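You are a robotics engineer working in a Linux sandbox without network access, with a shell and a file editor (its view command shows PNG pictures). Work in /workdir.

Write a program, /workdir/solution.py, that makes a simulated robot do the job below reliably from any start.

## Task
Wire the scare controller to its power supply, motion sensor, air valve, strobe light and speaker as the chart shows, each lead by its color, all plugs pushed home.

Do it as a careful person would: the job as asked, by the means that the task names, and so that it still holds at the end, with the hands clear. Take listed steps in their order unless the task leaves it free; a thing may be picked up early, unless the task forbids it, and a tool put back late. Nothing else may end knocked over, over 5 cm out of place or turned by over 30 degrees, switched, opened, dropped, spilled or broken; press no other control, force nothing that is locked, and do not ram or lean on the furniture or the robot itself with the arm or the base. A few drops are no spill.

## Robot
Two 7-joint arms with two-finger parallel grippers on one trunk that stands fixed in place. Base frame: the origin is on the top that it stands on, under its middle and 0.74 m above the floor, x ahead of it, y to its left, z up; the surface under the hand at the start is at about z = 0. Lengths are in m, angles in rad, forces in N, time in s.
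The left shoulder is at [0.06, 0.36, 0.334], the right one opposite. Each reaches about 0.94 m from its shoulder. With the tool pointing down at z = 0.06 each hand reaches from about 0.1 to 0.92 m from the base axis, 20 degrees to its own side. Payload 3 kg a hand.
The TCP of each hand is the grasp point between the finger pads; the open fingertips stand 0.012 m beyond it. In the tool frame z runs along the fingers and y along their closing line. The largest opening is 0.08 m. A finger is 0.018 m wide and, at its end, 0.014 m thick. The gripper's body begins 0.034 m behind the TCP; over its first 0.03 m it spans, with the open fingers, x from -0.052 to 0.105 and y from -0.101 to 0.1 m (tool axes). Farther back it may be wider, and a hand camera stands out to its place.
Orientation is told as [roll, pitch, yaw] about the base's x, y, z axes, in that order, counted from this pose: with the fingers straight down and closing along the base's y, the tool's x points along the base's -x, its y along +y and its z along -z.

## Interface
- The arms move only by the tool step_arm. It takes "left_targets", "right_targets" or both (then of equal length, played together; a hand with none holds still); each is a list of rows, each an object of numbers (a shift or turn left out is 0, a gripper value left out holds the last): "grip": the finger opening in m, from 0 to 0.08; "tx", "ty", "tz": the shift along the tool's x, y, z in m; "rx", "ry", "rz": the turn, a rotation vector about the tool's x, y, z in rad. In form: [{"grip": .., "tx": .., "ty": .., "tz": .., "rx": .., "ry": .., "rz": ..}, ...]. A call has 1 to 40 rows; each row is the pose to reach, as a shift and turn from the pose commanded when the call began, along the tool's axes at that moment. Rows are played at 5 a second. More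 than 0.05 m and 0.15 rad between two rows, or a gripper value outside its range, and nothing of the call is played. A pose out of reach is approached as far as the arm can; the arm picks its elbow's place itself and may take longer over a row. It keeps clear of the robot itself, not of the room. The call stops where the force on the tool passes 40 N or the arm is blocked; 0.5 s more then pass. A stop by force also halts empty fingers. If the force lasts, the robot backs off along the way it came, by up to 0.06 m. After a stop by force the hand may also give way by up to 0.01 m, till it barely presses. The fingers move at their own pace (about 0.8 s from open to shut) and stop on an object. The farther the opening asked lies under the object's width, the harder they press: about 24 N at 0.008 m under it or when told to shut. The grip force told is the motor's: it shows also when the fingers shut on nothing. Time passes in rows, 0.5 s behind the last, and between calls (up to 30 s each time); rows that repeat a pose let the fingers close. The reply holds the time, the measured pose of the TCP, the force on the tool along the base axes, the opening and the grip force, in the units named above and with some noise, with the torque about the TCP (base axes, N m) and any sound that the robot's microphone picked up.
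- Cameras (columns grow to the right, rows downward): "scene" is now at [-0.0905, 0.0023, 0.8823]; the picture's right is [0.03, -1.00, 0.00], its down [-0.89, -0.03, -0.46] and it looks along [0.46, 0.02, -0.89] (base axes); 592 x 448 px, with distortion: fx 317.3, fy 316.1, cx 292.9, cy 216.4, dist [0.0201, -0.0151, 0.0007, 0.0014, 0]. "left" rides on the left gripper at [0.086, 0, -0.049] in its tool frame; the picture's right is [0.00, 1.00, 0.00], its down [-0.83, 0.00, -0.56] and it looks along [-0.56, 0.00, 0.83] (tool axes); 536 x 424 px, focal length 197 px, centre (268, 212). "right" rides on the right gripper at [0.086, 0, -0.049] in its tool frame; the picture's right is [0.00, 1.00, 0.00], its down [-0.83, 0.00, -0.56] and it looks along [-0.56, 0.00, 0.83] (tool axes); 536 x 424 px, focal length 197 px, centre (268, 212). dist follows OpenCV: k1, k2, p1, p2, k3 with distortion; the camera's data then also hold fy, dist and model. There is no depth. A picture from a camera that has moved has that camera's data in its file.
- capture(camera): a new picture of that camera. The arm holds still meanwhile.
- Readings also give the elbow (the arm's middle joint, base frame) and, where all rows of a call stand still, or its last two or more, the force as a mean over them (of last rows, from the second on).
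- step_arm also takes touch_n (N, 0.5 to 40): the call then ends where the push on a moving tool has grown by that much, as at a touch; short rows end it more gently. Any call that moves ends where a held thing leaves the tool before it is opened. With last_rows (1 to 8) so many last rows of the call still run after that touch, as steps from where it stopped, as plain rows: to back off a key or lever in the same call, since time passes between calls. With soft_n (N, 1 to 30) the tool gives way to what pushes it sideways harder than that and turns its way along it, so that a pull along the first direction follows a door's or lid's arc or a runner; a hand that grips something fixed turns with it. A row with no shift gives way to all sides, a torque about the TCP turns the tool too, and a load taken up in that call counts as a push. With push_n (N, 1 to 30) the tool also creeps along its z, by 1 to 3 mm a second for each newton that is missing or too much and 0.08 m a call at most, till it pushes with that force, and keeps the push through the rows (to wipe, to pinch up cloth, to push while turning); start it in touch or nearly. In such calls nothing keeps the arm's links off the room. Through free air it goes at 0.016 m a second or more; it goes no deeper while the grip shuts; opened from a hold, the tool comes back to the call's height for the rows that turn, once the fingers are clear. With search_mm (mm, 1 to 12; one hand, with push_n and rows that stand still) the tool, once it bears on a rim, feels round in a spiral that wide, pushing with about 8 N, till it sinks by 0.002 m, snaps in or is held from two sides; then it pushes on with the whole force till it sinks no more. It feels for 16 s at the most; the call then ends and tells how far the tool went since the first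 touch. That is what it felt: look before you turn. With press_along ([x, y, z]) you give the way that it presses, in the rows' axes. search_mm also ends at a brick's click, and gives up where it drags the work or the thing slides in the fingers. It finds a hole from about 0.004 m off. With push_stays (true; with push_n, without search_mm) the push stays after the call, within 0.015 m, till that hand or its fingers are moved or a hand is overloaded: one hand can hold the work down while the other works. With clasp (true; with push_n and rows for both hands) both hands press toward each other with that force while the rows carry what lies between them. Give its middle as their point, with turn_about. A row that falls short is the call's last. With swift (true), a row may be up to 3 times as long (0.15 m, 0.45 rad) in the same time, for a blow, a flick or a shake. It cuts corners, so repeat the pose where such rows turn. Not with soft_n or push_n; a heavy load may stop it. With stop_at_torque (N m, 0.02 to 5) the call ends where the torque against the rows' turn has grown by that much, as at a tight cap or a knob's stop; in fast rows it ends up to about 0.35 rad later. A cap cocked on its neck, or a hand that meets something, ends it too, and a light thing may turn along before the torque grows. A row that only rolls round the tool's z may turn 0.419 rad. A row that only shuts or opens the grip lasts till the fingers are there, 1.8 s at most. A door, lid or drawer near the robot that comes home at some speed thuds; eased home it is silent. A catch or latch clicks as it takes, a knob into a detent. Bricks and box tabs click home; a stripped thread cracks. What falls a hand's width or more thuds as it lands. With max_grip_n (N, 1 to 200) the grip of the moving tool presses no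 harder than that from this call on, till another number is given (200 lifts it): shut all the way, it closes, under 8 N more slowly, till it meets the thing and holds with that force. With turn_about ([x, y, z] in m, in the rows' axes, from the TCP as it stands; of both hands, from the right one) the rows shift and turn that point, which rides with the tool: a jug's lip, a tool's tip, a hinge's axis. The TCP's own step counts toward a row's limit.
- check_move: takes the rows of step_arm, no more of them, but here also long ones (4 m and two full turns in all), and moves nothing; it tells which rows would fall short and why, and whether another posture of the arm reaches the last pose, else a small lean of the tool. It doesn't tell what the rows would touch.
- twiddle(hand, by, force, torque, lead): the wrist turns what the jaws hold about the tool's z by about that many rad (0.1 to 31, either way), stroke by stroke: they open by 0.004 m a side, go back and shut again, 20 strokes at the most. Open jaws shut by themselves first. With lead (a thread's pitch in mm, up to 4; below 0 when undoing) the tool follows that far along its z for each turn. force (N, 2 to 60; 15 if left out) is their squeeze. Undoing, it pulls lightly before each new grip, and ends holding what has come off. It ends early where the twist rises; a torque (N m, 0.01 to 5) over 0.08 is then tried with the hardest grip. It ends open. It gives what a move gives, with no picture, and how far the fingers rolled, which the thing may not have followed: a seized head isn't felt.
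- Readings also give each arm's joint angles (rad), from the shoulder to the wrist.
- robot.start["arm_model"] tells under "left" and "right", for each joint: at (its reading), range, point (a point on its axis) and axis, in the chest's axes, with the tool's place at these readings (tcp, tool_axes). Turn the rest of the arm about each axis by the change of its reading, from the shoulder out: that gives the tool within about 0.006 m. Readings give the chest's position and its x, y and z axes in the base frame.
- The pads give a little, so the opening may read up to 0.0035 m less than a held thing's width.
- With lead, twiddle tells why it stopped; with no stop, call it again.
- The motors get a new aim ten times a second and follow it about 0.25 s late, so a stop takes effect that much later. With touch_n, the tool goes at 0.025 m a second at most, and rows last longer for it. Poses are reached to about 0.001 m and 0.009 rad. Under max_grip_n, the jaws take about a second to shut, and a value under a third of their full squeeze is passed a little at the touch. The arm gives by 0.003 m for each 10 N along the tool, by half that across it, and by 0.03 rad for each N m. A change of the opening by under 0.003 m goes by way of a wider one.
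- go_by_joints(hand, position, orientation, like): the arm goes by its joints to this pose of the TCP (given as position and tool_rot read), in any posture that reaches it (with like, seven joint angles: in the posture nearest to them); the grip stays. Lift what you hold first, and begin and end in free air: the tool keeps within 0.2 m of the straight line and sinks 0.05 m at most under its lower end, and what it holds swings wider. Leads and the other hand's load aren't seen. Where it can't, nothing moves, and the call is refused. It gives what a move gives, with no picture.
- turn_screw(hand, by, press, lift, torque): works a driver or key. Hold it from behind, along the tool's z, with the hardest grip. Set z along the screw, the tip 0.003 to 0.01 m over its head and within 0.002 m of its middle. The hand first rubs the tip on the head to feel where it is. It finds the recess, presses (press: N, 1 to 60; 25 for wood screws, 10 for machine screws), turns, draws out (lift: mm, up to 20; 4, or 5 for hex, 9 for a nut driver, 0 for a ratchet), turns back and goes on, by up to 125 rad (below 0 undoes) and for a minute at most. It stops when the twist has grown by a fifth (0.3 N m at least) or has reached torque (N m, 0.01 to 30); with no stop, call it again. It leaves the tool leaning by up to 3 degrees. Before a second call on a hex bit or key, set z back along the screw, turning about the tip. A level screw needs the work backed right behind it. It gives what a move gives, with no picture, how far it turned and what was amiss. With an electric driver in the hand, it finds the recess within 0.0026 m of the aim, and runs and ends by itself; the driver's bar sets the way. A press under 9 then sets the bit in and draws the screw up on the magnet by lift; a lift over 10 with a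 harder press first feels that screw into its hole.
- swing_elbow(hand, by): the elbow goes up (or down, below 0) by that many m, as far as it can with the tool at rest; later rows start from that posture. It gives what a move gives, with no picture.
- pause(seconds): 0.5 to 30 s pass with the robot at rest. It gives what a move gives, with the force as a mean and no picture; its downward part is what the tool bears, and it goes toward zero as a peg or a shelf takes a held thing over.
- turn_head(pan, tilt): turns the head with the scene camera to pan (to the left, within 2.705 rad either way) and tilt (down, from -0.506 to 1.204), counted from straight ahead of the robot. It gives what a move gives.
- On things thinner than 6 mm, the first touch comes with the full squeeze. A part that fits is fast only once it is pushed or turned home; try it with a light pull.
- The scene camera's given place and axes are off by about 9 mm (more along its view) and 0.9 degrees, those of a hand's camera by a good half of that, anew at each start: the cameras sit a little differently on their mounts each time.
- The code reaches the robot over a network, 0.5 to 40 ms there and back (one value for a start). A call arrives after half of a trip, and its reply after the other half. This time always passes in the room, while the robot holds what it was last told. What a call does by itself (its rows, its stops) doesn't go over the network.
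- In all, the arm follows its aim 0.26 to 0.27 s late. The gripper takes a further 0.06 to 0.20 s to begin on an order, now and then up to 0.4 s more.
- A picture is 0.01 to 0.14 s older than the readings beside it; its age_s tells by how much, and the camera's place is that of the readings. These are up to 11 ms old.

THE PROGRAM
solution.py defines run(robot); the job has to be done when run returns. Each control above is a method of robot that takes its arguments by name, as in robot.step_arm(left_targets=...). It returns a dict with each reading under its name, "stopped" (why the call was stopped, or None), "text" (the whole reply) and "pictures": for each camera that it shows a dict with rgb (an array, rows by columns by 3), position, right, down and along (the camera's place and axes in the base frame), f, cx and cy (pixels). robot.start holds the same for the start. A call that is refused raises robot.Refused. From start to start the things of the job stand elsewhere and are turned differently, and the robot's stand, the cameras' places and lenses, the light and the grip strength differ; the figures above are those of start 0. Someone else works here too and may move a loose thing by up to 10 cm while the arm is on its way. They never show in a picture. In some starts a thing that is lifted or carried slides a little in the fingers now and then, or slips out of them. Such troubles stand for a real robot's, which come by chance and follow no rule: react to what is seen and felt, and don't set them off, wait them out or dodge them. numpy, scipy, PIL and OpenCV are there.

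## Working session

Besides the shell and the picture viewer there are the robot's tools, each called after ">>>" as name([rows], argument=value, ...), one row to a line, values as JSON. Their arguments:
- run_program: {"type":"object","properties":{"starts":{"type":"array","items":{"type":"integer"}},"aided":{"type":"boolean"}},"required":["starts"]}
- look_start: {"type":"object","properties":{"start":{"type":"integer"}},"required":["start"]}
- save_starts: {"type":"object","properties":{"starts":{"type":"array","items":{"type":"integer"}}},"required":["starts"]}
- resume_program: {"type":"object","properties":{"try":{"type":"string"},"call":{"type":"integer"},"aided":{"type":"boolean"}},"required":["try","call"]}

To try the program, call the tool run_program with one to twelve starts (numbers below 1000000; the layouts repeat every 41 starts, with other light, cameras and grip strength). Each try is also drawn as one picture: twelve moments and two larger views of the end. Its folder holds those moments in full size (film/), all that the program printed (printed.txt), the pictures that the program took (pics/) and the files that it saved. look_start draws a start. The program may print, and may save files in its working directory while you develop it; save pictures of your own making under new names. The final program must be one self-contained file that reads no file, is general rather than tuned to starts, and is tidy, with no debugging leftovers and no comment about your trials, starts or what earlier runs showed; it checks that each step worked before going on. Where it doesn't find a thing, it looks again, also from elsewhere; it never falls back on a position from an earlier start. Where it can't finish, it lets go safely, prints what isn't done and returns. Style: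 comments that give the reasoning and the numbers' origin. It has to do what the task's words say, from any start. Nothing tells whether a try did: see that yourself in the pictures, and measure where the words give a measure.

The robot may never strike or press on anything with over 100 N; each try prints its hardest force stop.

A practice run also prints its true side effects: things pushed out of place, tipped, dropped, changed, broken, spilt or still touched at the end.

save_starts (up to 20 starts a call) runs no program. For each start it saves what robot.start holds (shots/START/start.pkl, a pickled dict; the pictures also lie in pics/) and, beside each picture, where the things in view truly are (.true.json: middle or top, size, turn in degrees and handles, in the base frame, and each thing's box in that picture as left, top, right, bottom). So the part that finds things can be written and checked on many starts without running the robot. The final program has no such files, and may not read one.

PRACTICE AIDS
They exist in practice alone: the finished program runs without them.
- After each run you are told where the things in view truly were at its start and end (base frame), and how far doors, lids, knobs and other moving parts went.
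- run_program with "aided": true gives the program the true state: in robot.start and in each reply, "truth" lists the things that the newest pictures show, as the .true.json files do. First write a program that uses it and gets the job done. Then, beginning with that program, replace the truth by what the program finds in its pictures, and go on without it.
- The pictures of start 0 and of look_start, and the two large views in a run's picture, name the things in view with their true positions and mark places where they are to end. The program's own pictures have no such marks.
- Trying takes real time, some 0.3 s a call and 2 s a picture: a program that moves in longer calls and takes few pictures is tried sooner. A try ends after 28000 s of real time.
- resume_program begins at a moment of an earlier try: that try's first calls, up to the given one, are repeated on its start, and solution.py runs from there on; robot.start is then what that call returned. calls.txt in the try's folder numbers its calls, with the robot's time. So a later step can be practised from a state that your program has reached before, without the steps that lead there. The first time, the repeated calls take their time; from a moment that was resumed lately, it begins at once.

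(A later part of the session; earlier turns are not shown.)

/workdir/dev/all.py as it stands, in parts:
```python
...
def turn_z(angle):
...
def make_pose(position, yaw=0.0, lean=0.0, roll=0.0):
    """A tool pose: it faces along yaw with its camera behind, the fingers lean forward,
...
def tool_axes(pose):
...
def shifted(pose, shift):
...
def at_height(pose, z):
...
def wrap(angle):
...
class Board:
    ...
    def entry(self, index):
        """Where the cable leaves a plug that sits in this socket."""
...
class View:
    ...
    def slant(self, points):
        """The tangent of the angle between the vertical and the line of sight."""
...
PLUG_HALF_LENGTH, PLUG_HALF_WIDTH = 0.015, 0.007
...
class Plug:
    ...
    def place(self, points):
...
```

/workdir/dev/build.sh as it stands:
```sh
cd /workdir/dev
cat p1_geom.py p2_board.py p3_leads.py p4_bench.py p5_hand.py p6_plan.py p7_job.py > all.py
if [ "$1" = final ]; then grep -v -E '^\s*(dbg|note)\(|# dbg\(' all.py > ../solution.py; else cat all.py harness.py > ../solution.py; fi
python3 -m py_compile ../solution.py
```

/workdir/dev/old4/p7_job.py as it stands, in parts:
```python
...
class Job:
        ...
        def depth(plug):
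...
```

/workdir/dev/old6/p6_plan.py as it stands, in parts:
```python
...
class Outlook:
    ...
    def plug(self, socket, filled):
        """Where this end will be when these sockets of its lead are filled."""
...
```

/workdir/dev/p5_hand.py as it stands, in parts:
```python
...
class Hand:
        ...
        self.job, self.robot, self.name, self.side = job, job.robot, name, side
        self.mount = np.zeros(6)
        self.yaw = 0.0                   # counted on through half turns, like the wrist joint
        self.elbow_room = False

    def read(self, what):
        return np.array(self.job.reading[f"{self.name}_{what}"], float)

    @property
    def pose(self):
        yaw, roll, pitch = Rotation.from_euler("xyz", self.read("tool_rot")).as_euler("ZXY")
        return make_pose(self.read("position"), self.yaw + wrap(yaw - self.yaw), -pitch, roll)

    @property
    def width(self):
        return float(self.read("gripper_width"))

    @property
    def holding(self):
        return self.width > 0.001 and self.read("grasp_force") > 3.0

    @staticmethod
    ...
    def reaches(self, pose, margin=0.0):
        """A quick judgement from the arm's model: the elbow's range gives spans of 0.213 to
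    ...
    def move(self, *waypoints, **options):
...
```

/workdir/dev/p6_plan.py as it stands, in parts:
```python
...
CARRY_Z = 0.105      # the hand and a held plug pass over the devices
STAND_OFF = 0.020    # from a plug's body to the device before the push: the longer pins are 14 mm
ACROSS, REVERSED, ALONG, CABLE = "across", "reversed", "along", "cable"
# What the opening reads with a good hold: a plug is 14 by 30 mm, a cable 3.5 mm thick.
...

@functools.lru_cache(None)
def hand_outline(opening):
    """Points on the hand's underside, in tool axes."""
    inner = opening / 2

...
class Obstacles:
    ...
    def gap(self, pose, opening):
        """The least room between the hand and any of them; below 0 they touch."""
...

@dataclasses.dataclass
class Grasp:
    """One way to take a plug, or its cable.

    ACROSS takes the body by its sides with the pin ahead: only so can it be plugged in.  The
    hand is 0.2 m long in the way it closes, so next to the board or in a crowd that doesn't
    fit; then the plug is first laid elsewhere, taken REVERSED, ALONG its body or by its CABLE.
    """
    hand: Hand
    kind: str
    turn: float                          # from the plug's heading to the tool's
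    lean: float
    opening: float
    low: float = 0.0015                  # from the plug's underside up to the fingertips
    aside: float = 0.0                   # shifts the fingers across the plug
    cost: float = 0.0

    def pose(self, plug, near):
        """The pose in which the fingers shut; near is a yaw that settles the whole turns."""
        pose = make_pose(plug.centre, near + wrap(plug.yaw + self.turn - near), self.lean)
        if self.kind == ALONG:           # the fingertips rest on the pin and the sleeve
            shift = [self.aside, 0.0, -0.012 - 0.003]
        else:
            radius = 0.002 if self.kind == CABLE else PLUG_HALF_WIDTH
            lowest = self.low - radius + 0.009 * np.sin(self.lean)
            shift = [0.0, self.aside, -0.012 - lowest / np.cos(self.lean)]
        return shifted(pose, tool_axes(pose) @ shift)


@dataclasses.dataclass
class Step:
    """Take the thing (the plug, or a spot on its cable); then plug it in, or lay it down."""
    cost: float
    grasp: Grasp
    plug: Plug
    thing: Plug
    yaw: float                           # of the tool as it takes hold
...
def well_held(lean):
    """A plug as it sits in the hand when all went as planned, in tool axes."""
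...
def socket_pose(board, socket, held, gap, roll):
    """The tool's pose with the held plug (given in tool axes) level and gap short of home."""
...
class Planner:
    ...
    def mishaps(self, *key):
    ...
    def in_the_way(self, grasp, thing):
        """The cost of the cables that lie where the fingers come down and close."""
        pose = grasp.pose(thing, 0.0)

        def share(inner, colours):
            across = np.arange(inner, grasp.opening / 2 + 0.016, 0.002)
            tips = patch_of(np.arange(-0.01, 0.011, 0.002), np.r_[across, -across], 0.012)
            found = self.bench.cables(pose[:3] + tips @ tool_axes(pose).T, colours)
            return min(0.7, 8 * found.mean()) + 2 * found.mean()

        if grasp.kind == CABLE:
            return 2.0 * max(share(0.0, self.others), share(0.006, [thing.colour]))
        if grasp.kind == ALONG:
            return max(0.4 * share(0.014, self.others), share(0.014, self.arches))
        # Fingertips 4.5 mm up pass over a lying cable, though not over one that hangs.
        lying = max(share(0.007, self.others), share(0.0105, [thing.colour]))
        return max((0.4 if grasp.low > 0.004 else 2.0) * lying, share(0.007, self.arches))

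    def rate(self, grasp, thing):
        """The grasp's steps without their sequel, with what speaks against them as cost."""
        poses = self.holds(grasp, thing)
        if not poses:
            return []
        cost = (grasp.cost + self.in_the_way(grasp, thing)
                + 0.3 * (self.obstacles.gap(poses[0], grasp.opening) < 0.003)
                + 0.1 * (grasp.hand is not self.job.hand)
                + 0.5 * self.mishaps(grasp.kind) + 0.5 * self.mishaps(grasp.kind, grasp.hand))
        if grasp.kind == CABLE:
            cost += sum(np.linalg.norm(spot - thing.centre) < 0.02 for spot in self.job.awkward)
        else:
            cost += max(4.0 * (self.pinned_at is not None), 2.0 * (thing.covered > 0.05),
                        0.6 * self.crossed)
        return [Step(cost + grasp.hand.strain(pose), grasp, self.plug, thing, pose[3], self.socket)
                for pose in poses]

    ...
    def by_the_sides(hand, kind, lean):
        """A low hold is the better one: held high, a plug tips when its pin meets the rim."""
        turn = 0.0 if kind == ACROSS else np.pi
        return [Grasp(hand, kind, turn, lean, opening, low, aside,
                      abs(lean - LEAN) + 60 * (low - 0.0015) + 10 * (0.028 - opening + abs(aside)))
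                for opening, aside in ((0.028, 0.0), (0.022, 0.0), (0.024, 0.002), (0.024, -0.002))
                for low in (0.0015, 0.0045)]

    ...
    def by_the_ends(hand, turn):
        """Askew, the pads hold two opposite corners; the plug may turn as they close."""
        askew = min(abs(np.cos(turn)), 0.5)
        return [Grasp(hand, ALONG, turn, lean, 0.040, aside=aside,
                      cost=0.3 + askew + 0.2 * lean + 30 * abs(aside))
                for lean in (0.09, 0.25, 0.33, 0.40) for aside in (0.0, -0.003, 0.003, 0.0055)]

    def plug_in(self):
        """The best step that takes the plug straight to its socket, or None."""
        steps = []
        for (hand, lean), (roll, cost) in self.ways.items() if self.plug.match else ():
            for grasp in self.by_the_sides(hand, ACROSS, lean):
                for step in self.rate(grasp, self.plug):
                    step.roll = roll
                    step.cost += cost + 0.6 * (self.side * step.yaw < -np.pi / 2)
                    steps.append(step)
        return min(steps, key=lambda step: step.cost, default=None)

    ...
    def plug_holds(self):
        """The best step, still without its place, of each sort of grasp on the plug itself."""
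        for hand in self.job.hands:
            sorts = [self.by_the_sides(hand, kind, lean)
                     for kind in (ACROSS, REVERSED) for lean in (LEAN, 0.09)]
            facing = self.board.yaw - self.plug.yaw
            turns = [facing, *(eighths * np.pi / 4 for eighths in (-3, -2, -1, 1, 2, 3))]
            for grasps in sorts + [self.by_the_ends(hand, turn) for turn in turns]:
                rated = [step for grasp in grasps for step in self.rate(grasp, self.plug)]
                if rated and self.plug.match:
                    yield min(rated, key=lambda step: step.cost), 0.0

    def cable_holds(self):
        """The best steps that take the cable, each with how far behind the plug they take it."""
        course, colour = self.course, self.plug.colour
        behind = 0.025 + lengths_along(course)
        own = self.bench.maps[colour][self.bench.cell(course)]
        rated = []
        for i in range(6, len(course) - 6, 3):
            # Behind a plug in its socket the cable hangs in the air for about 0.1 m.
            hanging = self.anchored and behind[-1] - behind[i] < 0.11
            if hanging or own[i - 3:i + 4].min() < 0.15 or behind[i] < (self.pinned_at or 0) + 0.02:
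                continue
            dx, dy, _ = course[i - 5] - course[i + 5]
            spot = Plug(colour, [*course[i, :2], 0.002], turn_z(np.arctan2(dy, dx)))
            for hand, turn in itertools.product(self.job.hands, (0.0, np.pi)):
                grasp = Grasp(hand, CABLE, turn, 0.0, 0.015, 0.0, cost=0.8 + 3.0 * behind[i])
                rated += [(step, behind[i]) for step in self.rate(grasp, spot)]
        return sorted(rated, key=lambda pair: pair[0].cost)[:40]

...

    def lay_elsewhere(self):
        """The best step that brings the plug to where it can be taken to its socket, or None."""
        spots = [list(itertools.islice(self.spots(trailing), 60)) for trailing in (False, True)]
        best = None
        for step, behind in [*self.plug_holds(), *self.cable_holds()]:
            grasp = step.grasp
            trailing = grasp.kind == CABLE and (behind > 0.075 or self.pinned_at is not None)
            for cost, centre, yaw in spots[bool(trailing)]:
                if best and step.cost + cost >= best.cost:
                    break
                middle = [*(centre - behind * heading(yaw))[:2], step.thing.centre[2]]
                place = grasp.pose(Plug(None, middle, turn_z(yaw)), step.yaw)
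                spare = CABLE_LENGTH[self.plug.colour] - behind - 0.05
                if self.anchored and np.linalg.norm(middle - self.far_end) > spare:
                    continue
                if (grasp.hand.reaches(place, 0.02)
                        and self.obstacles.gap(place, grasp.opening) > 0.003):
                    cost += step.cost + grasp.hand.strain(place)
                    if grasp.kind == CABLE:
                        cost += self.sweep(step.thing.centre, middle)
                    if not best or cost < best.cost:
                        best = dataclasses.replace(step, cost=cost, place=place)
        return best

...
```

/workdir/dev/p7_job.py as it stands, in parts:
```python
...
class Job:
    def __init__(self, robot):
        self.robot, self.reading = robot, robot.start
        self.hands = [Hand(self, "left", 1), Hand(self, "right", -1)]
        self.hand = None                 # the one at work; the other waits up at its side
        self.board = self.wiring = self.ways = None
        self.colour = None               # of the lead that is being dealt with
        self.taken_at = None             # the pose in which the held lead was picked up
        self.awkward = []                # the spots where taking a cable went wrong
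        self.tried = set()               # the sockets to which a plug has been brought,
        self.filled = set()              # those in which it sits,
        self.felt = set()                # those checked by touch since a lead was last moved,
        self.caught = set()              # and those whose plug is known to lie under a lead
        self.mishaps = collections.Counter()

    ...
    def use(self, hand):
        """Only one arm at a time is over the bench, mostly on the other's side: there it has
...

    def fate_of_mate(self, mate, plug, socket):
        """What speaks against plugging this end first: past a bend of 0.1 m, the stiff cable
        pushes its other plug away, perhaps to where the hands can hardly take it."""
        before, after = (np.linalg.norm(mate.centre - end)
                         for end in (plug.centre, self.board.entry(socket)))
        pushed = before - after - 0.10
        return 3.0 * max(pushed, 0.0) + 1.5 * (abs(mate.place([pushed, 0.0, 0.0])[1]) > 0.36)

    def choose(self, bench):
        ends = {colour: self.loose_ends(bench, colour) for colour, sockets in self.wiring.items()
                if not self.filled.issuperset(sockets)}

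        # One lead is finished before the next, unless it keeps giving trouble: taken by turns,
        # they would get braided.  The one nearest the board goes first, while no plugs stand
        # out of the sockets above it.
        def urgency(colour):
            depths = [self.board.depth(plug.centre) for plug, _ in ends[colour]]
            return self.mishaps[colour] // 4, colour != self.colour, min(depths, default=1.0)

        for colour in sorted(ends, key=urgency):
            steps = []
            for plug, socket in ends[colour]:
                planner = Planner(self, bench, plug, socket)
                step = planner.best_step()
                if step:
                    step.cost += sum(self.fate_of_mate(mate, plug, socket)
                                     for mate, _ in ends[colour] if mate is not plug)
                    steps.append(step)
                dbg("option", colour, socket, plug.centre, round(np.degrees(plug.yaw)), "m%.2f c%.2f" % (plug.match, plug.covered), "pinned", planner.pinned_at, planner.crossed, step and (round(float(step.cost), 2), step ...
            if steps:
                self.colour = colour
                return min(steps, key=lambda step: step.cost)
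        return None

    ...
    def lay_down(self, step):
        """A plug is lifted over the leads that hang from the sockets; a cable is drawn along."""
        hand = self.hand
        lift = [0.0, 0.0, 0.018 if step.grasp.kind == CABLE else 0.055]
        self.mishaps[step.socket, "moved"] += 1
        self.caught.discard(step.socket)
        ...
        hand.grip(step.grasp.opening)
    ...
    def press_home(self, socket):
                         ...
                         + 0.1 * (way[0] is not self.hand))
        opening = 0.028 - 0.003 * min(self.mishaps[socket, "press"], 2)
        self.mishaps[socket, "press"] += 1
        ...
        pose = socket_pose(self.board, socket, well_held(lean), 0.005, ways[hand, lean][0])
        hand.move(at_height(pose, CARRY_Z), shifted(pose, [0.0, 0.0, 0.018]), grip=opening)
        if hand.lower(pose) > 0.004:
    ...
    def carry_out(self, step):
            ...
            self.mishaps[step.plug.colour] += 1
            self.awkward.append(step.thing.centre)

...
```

View /workdir/tmp/a.png

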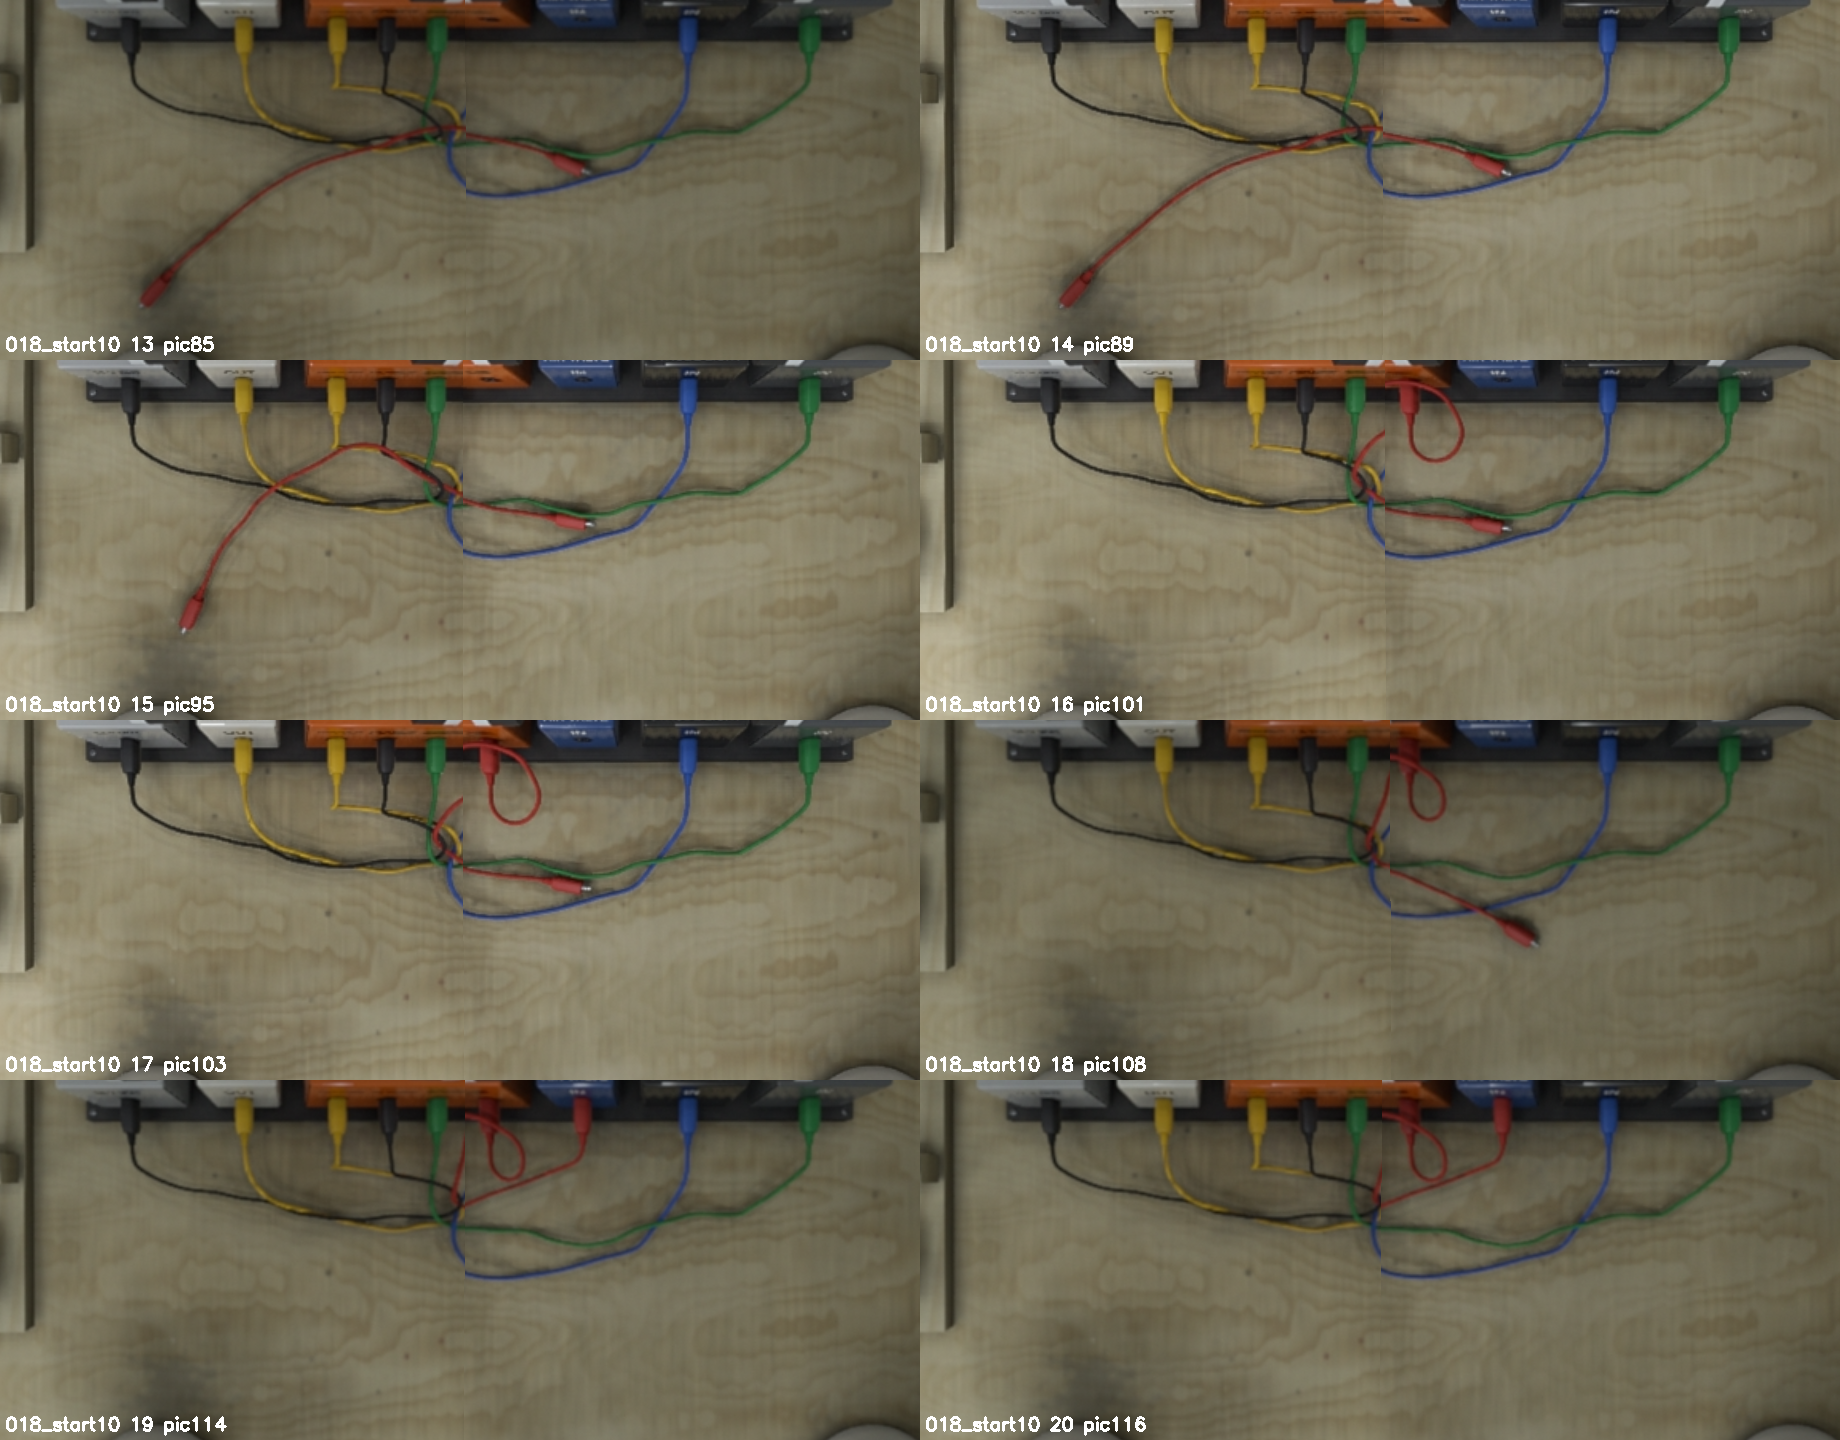

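```bash
cd /workdir/dev; mkdir -p old7; cp p*.py harness.py old7/; cat > ed.py <<'E'
def sub(f,a,b):
    s=open(f).read(); assert s.count(a)==1,(f,a,s.count(a)); open(f,'w').write(s.replace(a,b))
def cut(f,a,b,new=''):
    s=open(f).read(); i=s.index(a); j=s.index(b,i); open(f,'w').write(s[:i]+new+s[j:])
E
python3 - <<'E'
from ed import *
f='p6_plan.py'
cut(f,'ACROSS, REVERSED, ALONG, CABLE =','\n\n@functools.lru_cache(None)\ndef hand_outline','''ACROSS, REVERSED, ALONG, ASKEW, CABLE = "across", "reversed", "along", "askew", "cable"
# What the opening reads with a good hold: a plug is 14 by 30 mm, a cable 3.5 mm thick.
HELD_WIDTH = {ACROSS: (0.011, 0.016), REVERSED: (0.011, 0.016), ALONG: (0.011, 0.035),
              ASKEW: (0.002, 0.06), CABLE: (0.001, 0.0055)}
''')
cut(f,'''    hand is 0.2 m long in the way it closes''','''@dataclasses.dataclass
class Step''','''    hand is 0.2 m long in the way it closes, so next to the board or in a crowd that doesn't
    fit; then the plug is first laid elsewhere, taken REVERSED, ALONG its body, ASKEW or by its
    CABLE.
    """
    hand: Hand
    kind: str
    turn: float                          # from the plug's heading to the tool's
    lean: float
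    opening: float
    low: float = 0.0015                  # from the plug's underside up to the fingertips
    offset: tuple = (0.0, 0.0)           # of the fingers from its middle, along the tool's x and y
    cost: float = 0.0

    def pose(self, plug, near):
        """The pose in which the fingers shut; near is a yaw that settles the whole turns."""
        pose = make_pose(plug.centre, near + wrap(plug.yaw + self.turn - near), self.lean)
        if self.kind == ALONG:           # the fingertips rest on the pin and the sleeve
            lift = 0.003
        else:
            radius = 0.002 if self.kind == CABLE else PLUG_HALF_WIDTH
            lift = (self.low - radius + (0.009 + self.offset[0]) * np.sin(self.lean)) / np.cos(self.lean)
        return shifted(pose, tool_axes(pose) @ [*self.offset, -0.012 - lift])

    def shut(self):
        """The grasp as it is once the pads have squared the thing between them."""
        if self.kind == ALONG:
            return self
        return dataclasses.replace(self, turn=np.pi * round(self.turn / np.pi))


''')
sub(f,"share(0.006, [thing.colour]))\n        if grasp.kind == ALONG:","share(inner - 0.0015, [thing.colour]))\n        if grasp.kind == ALONG:")
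sub(f,'''        pose = grasp.pose(thing, 0.0)

        def share(inner, colours):
            across = np.arange(inner, grasp.opening / 2 + 0.016, 0.002)''','''        pose, inner = grasp.pose(thing, 0.0), grasp.opening / 2

        def share(nearest, colours):
            across = np.arange(nearest, inner + 0.016, 0.002)''')
sub(f,'''        # Fingertips 4.5 mm up pass''','''        if grasp.kind == ASKEW:
            return max(share(0.007, self.others), 2.0 * share(0.007, self.arches))
        # Fingertips 4.5 mm up pass''')
cut(f,'''        if grasp.kind == CABLE:
            cost += sum(np.linalg.norm(spot''','''            cost += max(4.0 *''','''        cost += sum(kind == grasp.kind and np.linalg.norm(spot - thing.centre) < 0.02
                    for kind, spot in self.job.awkward)
        if grasp.kind != CABLE:
''')
sub(f,"return [Grasp(hand, kind, turn, lean, opening, low, aside,\n","return [Grasp(hand, kind, turn, lean, opening, low, (0.0, aside),\n")
cut(f,'''        """Askew, the pads hold two''','''    def plug_in(self):''','''        """Up to 0.2 rad off the plug's axis, the pads hold its end faces.  Farther off, they
        would ride up over its round corners; so there they go down beside the pin and the
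        cable, which takes a wider opening, and they turn the plug as they close."""
        off = np.arcsin(abs(np.cos(turn)))
        if off < 0.21:
            kind, opening, cost = ALONG, 0.040, 0.3 + 1.5 * off
        elif 0.36 < off < 1.3:
            opening = round(np.clip(0.014 + 0.026 / np.tan(off), 0.034, 0.08), 3)
            kind, cost = ASKEW, 0.3 + 12 * opening
        else:
            return []
        return [Grasp(hand, kind, turn, lean, opening, 0.003, (back, 0.0),
                      cost + 0.2 * lean + 30 * abs(back))
                for lean in (0.09, 0.25, 0.33, 0.40) for back in (0.0, -0.003, 0.003, 0.0055)]

''')
sub(f,'''            turns = [facing, *(eighths * np.pi / 4 for eighths in (-3, -2, -1, 1, 2, 3))]
''','''            turns = [*(facing + np.linspace(-0.16, 0.16, 5)),
                     *(eighths * np.pi / 4 for eighths in (-3, -2, -1, 1, 2, 3))]
''')
cut(f,'''            for hand, turn in itertools.product(self.job.hands, (0.0, np.pi)):''','''        return sorted(rated, key=lambda pair''','''            # Where the hand has no room to close across the cable, it closes at a slant.
            for slants in ((0.0,), (-0.5, 0.5), (-0.9, 0.9)):
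                opening = round(0.015 + 0.02 * np.tan(slants[-1]), 3)
                cost = 0.8 + 3.0 * behind[i] + 0.5 * slants[-1]
                steps = [step for hand in self.job.hands for turn in (0.0, np.pi) for slant in slants
                         for step in self.rate(Grasp(hand, CABLE, turn + slant, 0.0, opening, 0.0, cost=cost), spot)]
                rated += [(step, behind[i]) for step in steps]
                if steps:
                    break
''')
sub(f,"place = grasp.pose(Plug(None, middle, turn_z(yaw)), step.yaw)","place = grasp.shut().pose(Plug(None, middle, turn_z(yaw)), step.yaw)")
cut(f,'''                if (grasp.hand.reaches(place, 0.02)''','''                    cost += step.cost + grasp.hand''','''                if grasp.hand.reaches(place, 0.02) and self.way_is_clear(step, place):
''')
sub(f,'''    def lay_elsewhere(self):''','''    def way_is_clear(self, step, place):
        grasp = step.grasp
        way = np.linspace(grasp.pose(step.thing, step.yaw), place, 6)[1:-1]
        return self.obstacles.gap(place, grasp.opening) > 0.003 and all(
            self.obstacles.gap(shifted(pose, grasp.lift), 0.0) > 0.0 for pose in way)

    def lay_elsewhere(self):''')
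sub(f,'''    def shut(self):''','''    @property
    def lift(self):
        """A plug is lifted over the leads that hang from the sockets; a cable is drawn along."""
        return [0.0, 0.0, 0.018 if self.kind == CABLE else 0.055]

    def shut(self):''')
sub(f,"            lift = 0.003\n","            up = 0.003\n")
sub(f,"            lift = (self.low - radius + (0.009 + self.offset[0]) * np.sin(self.lean)) / np.cos(self.lean)\n","            edge = (0.009 + self.offset[0]) * np.sin(self.lean)      # of the leaning tips\n            up = (self.low - radius + edge) / np.cos(self.lean)\n")
sub(f,"-0.012 - lift])","-0.012 - up])")
f='p7_job.py'
sub(f,'''        """A plug is lifted over the leads that hang from the sockets; a cable is drawn along."""
        hand = self.hand
        lift = [0.0, 0.0, 0.018 if step.grasp.kind == CABLE else 0.055]
''','''        hand, lift = self.hand, step.grasp.lift
''')
sub(f,"self.awkward.append(step.thing.centre)","self.awkward.append((step.grasp.kind, step.thing.centre))")
sub(f,"# the spots where taking a cable went wrong","# the kinds of grasp that went wrong, and where")
cut(f,'    def fate_of_mate(','    def choose(','''    def fate_of_mate(self, mate, step):
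        """What speaks against plugging this end first: past a bend of 0.1 m, the stiff cable
        pushes its other plug away, perhaps to where the hands can hardly take it.  Next to the
        board it would be pushed askew, so from there it is fetched beforehand."""
        before, after = (np.linalg.norm(mate.centre - end)
                         for end in (step.plug.centre, self.board.entry(step.socket)))
        pushed = before - after - 0.10
        return (3.0 * max(pushed, 0.0) + 1.5 * (abs(mate.place([pushed, 0.0, 0.0])[1]) > 0.36)
                + 3.0 * (step.place is None and self.board.depth(mate.centre) < 0.06))

''')
sub(f,"self.fate_of_mate(mate, plug, socket)","self.fate_of_mate(mate, step)")
cut(f,'''        opening = 0.028 - 0.003 * min(''','''        hand.move(at_height(pose, CARRY_Z), shifted(pose, [0.0, 0.0, 0.018])''','''        retries = min(self.mishaps[socket, "press"], 2)
        self.mishaps[socket, "press"] += 1
        self.use(hand)
        # Held 5 mm farther back than for plugging in, it has room to be pushed by 10 mm.  If a
        # cable is in the fingers' way, they next come down closer together and farther back.
        opening, back = 0.028 - 0.003 * retries, 0.005 + 0.006 * retries
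        pose = socket_pose(self.board, socket, well_held(lean), back, ways[hand, lean][0])
''')
E
grep -n "pose = make_pose(plug.centre" -B3 -A12 p6_plan.py | head -30; bash build.sh;  python3 t29.py "[2,3,-2]" 018_start11 2>&1 | cut -c1-220; python3 t29.py "[4,5,6]" 018_start6 2>&1 | cut -c1-220; python3 t29.py "[2,3]" 018_start4 | cut -c1-220
```

```text
80-
81-    def pose(self, plug, near):
82-        """The pose in which the fingers shut; near is a yaw that settles the whole turns."""
83:        pose = make_pose(plug.centre, near + wrap(plug.yaw + self.turn - near), self.lean)
84-        if self.kind == ALONG:           # the fingertips rest on the pin and the sleeve
85-            up = 0.003
86-        else:
87-            radius = 0.002 if self.kind == CABLE else PLUG_HALF_WIDTH
88-            edge = (0.009 + self.offset[0]) * np.sin(self.lean)      # of the leaning tips
89-            up = (self.low - radius + edge) / np.cos(self.lean)
90-        return shifted(pose, tool_axes(pose) @ [*self.offset, -0.012 - up])
91-
92-    @property
93-    def lift(self):
94-        """A plug is lifted over the leads that hang from the sockets; a cable is drawn along."""
95-        return [0.0, 0.0, 0.018 if self.kind == CABLE else 0.055]
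    option red 6 [0.4275 0.2256 0.007 ] 68 m0.79 c0.00 pinned None False (2.85, 'cable', 'right', array([ 0.2504, -0.0263,  0.012 ,  0.9581,  0.    ,  0.    ]))
018_start11 2 [7] t 1.9 0.5 ('red', 6, 'cable', 'right', False)
    option red 6 [0.4277 0.23   0.007 ] 68 m0.83 c0.00 pinned None False (3.09, 'askew', 'right', array([0.2719, 0.1904, 0.0176, 1.1871, 0.4   , 0.    ]))
018_start11 3 [7] t 2.0 0.6 ('red', 6, 'askew', 'right', False)
    option red 6 [0.4252 0.2395 0.0069] 58 m0.78 c0.02 pinned 0.02300000000000004 True (4.36, 'cable', 'right', array([ 0.1681, -0.0103,  0.012 ,  0.7709,  0.    ,  0.    ]))
018_start11 -2 [0, 1, 2, 3, 4, 5, 7, 8, 9] t 0.9 0.6 ('red', 6, 'cable', 'right', False)
    option blue 5 [0.414  0.1853 0.007 ] 39 m0.83 c0.00 pinned None False (3.02, 'cable', 'right', array([0.205 , 0.1087, 0.012 , 0.6822, 0.    , 0.    ]))
    option blue 8 [ 0.4005 -0.1997  0.007 ] -113 m0.83 c0.00 pinned None False (1.53, 'along', 'left', array([ 0.3147, -0.2479,  0.0215, -0.4035,  0.09  ,  0.    ]))
018_start6 4 [1, 2] t 1.8 1.4 ('blue', 8, 'along', 'left', False)
    option blue 5 [0.412  0.196  0.0059] 51 m0.88 c0.00 pinned None False (3.6, 'askew', 'right', array([0.2726, 0.1951, 0.0158, 0.8845, 0.25  , 0.    ]))
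    option blue 8 [ 0.3277 -0.2322  0.007 ] -116 m0.83 c0.00 pinned None False (3.56, 'across', 'left', None)
018_start6 5 [1, 2] t 1.9 1.0 ('blue', 8, 'across', 'left', True)
    option blue 5 [0.4047 0.1902 0.007 ] 61 m0.84 c0.00 pinned None False (4.02, 'cable', 'right', array([ 0.192 , -0.0187,  0.012 ,  0.7765,  0.    ,  0.    ]))
018_start6 6 [1, 2, 8] t 1.7 0.9 ('blue', 5, 'cable', 'right', False)
    option blue 8 [ 0.4282 -0.2287  0.0071] -65 m0.77 c0.00 pinned None False (2.87, 'askew', 'left', array([ 0.242 , -0.1759,  0.0176, -1.1415,  0.4   ,  0.    ]))
018_start4 2 [5] t 2.0 0.5 ('blue', 8, 'askew', 'left', False)
    option blue 8 [ 0.4275 -0.231   0.0071] -62 m0.77 c0.00 pinned None False (2.76, 'askew', 'left', array([ 0.2414, -0.1762,  0.0176, -1.0836,  0.4   ,  0.    ]))
018_start4 3 [5] t 2.4 0.5 ('blue', 8, 'askew', 'left', False)
```

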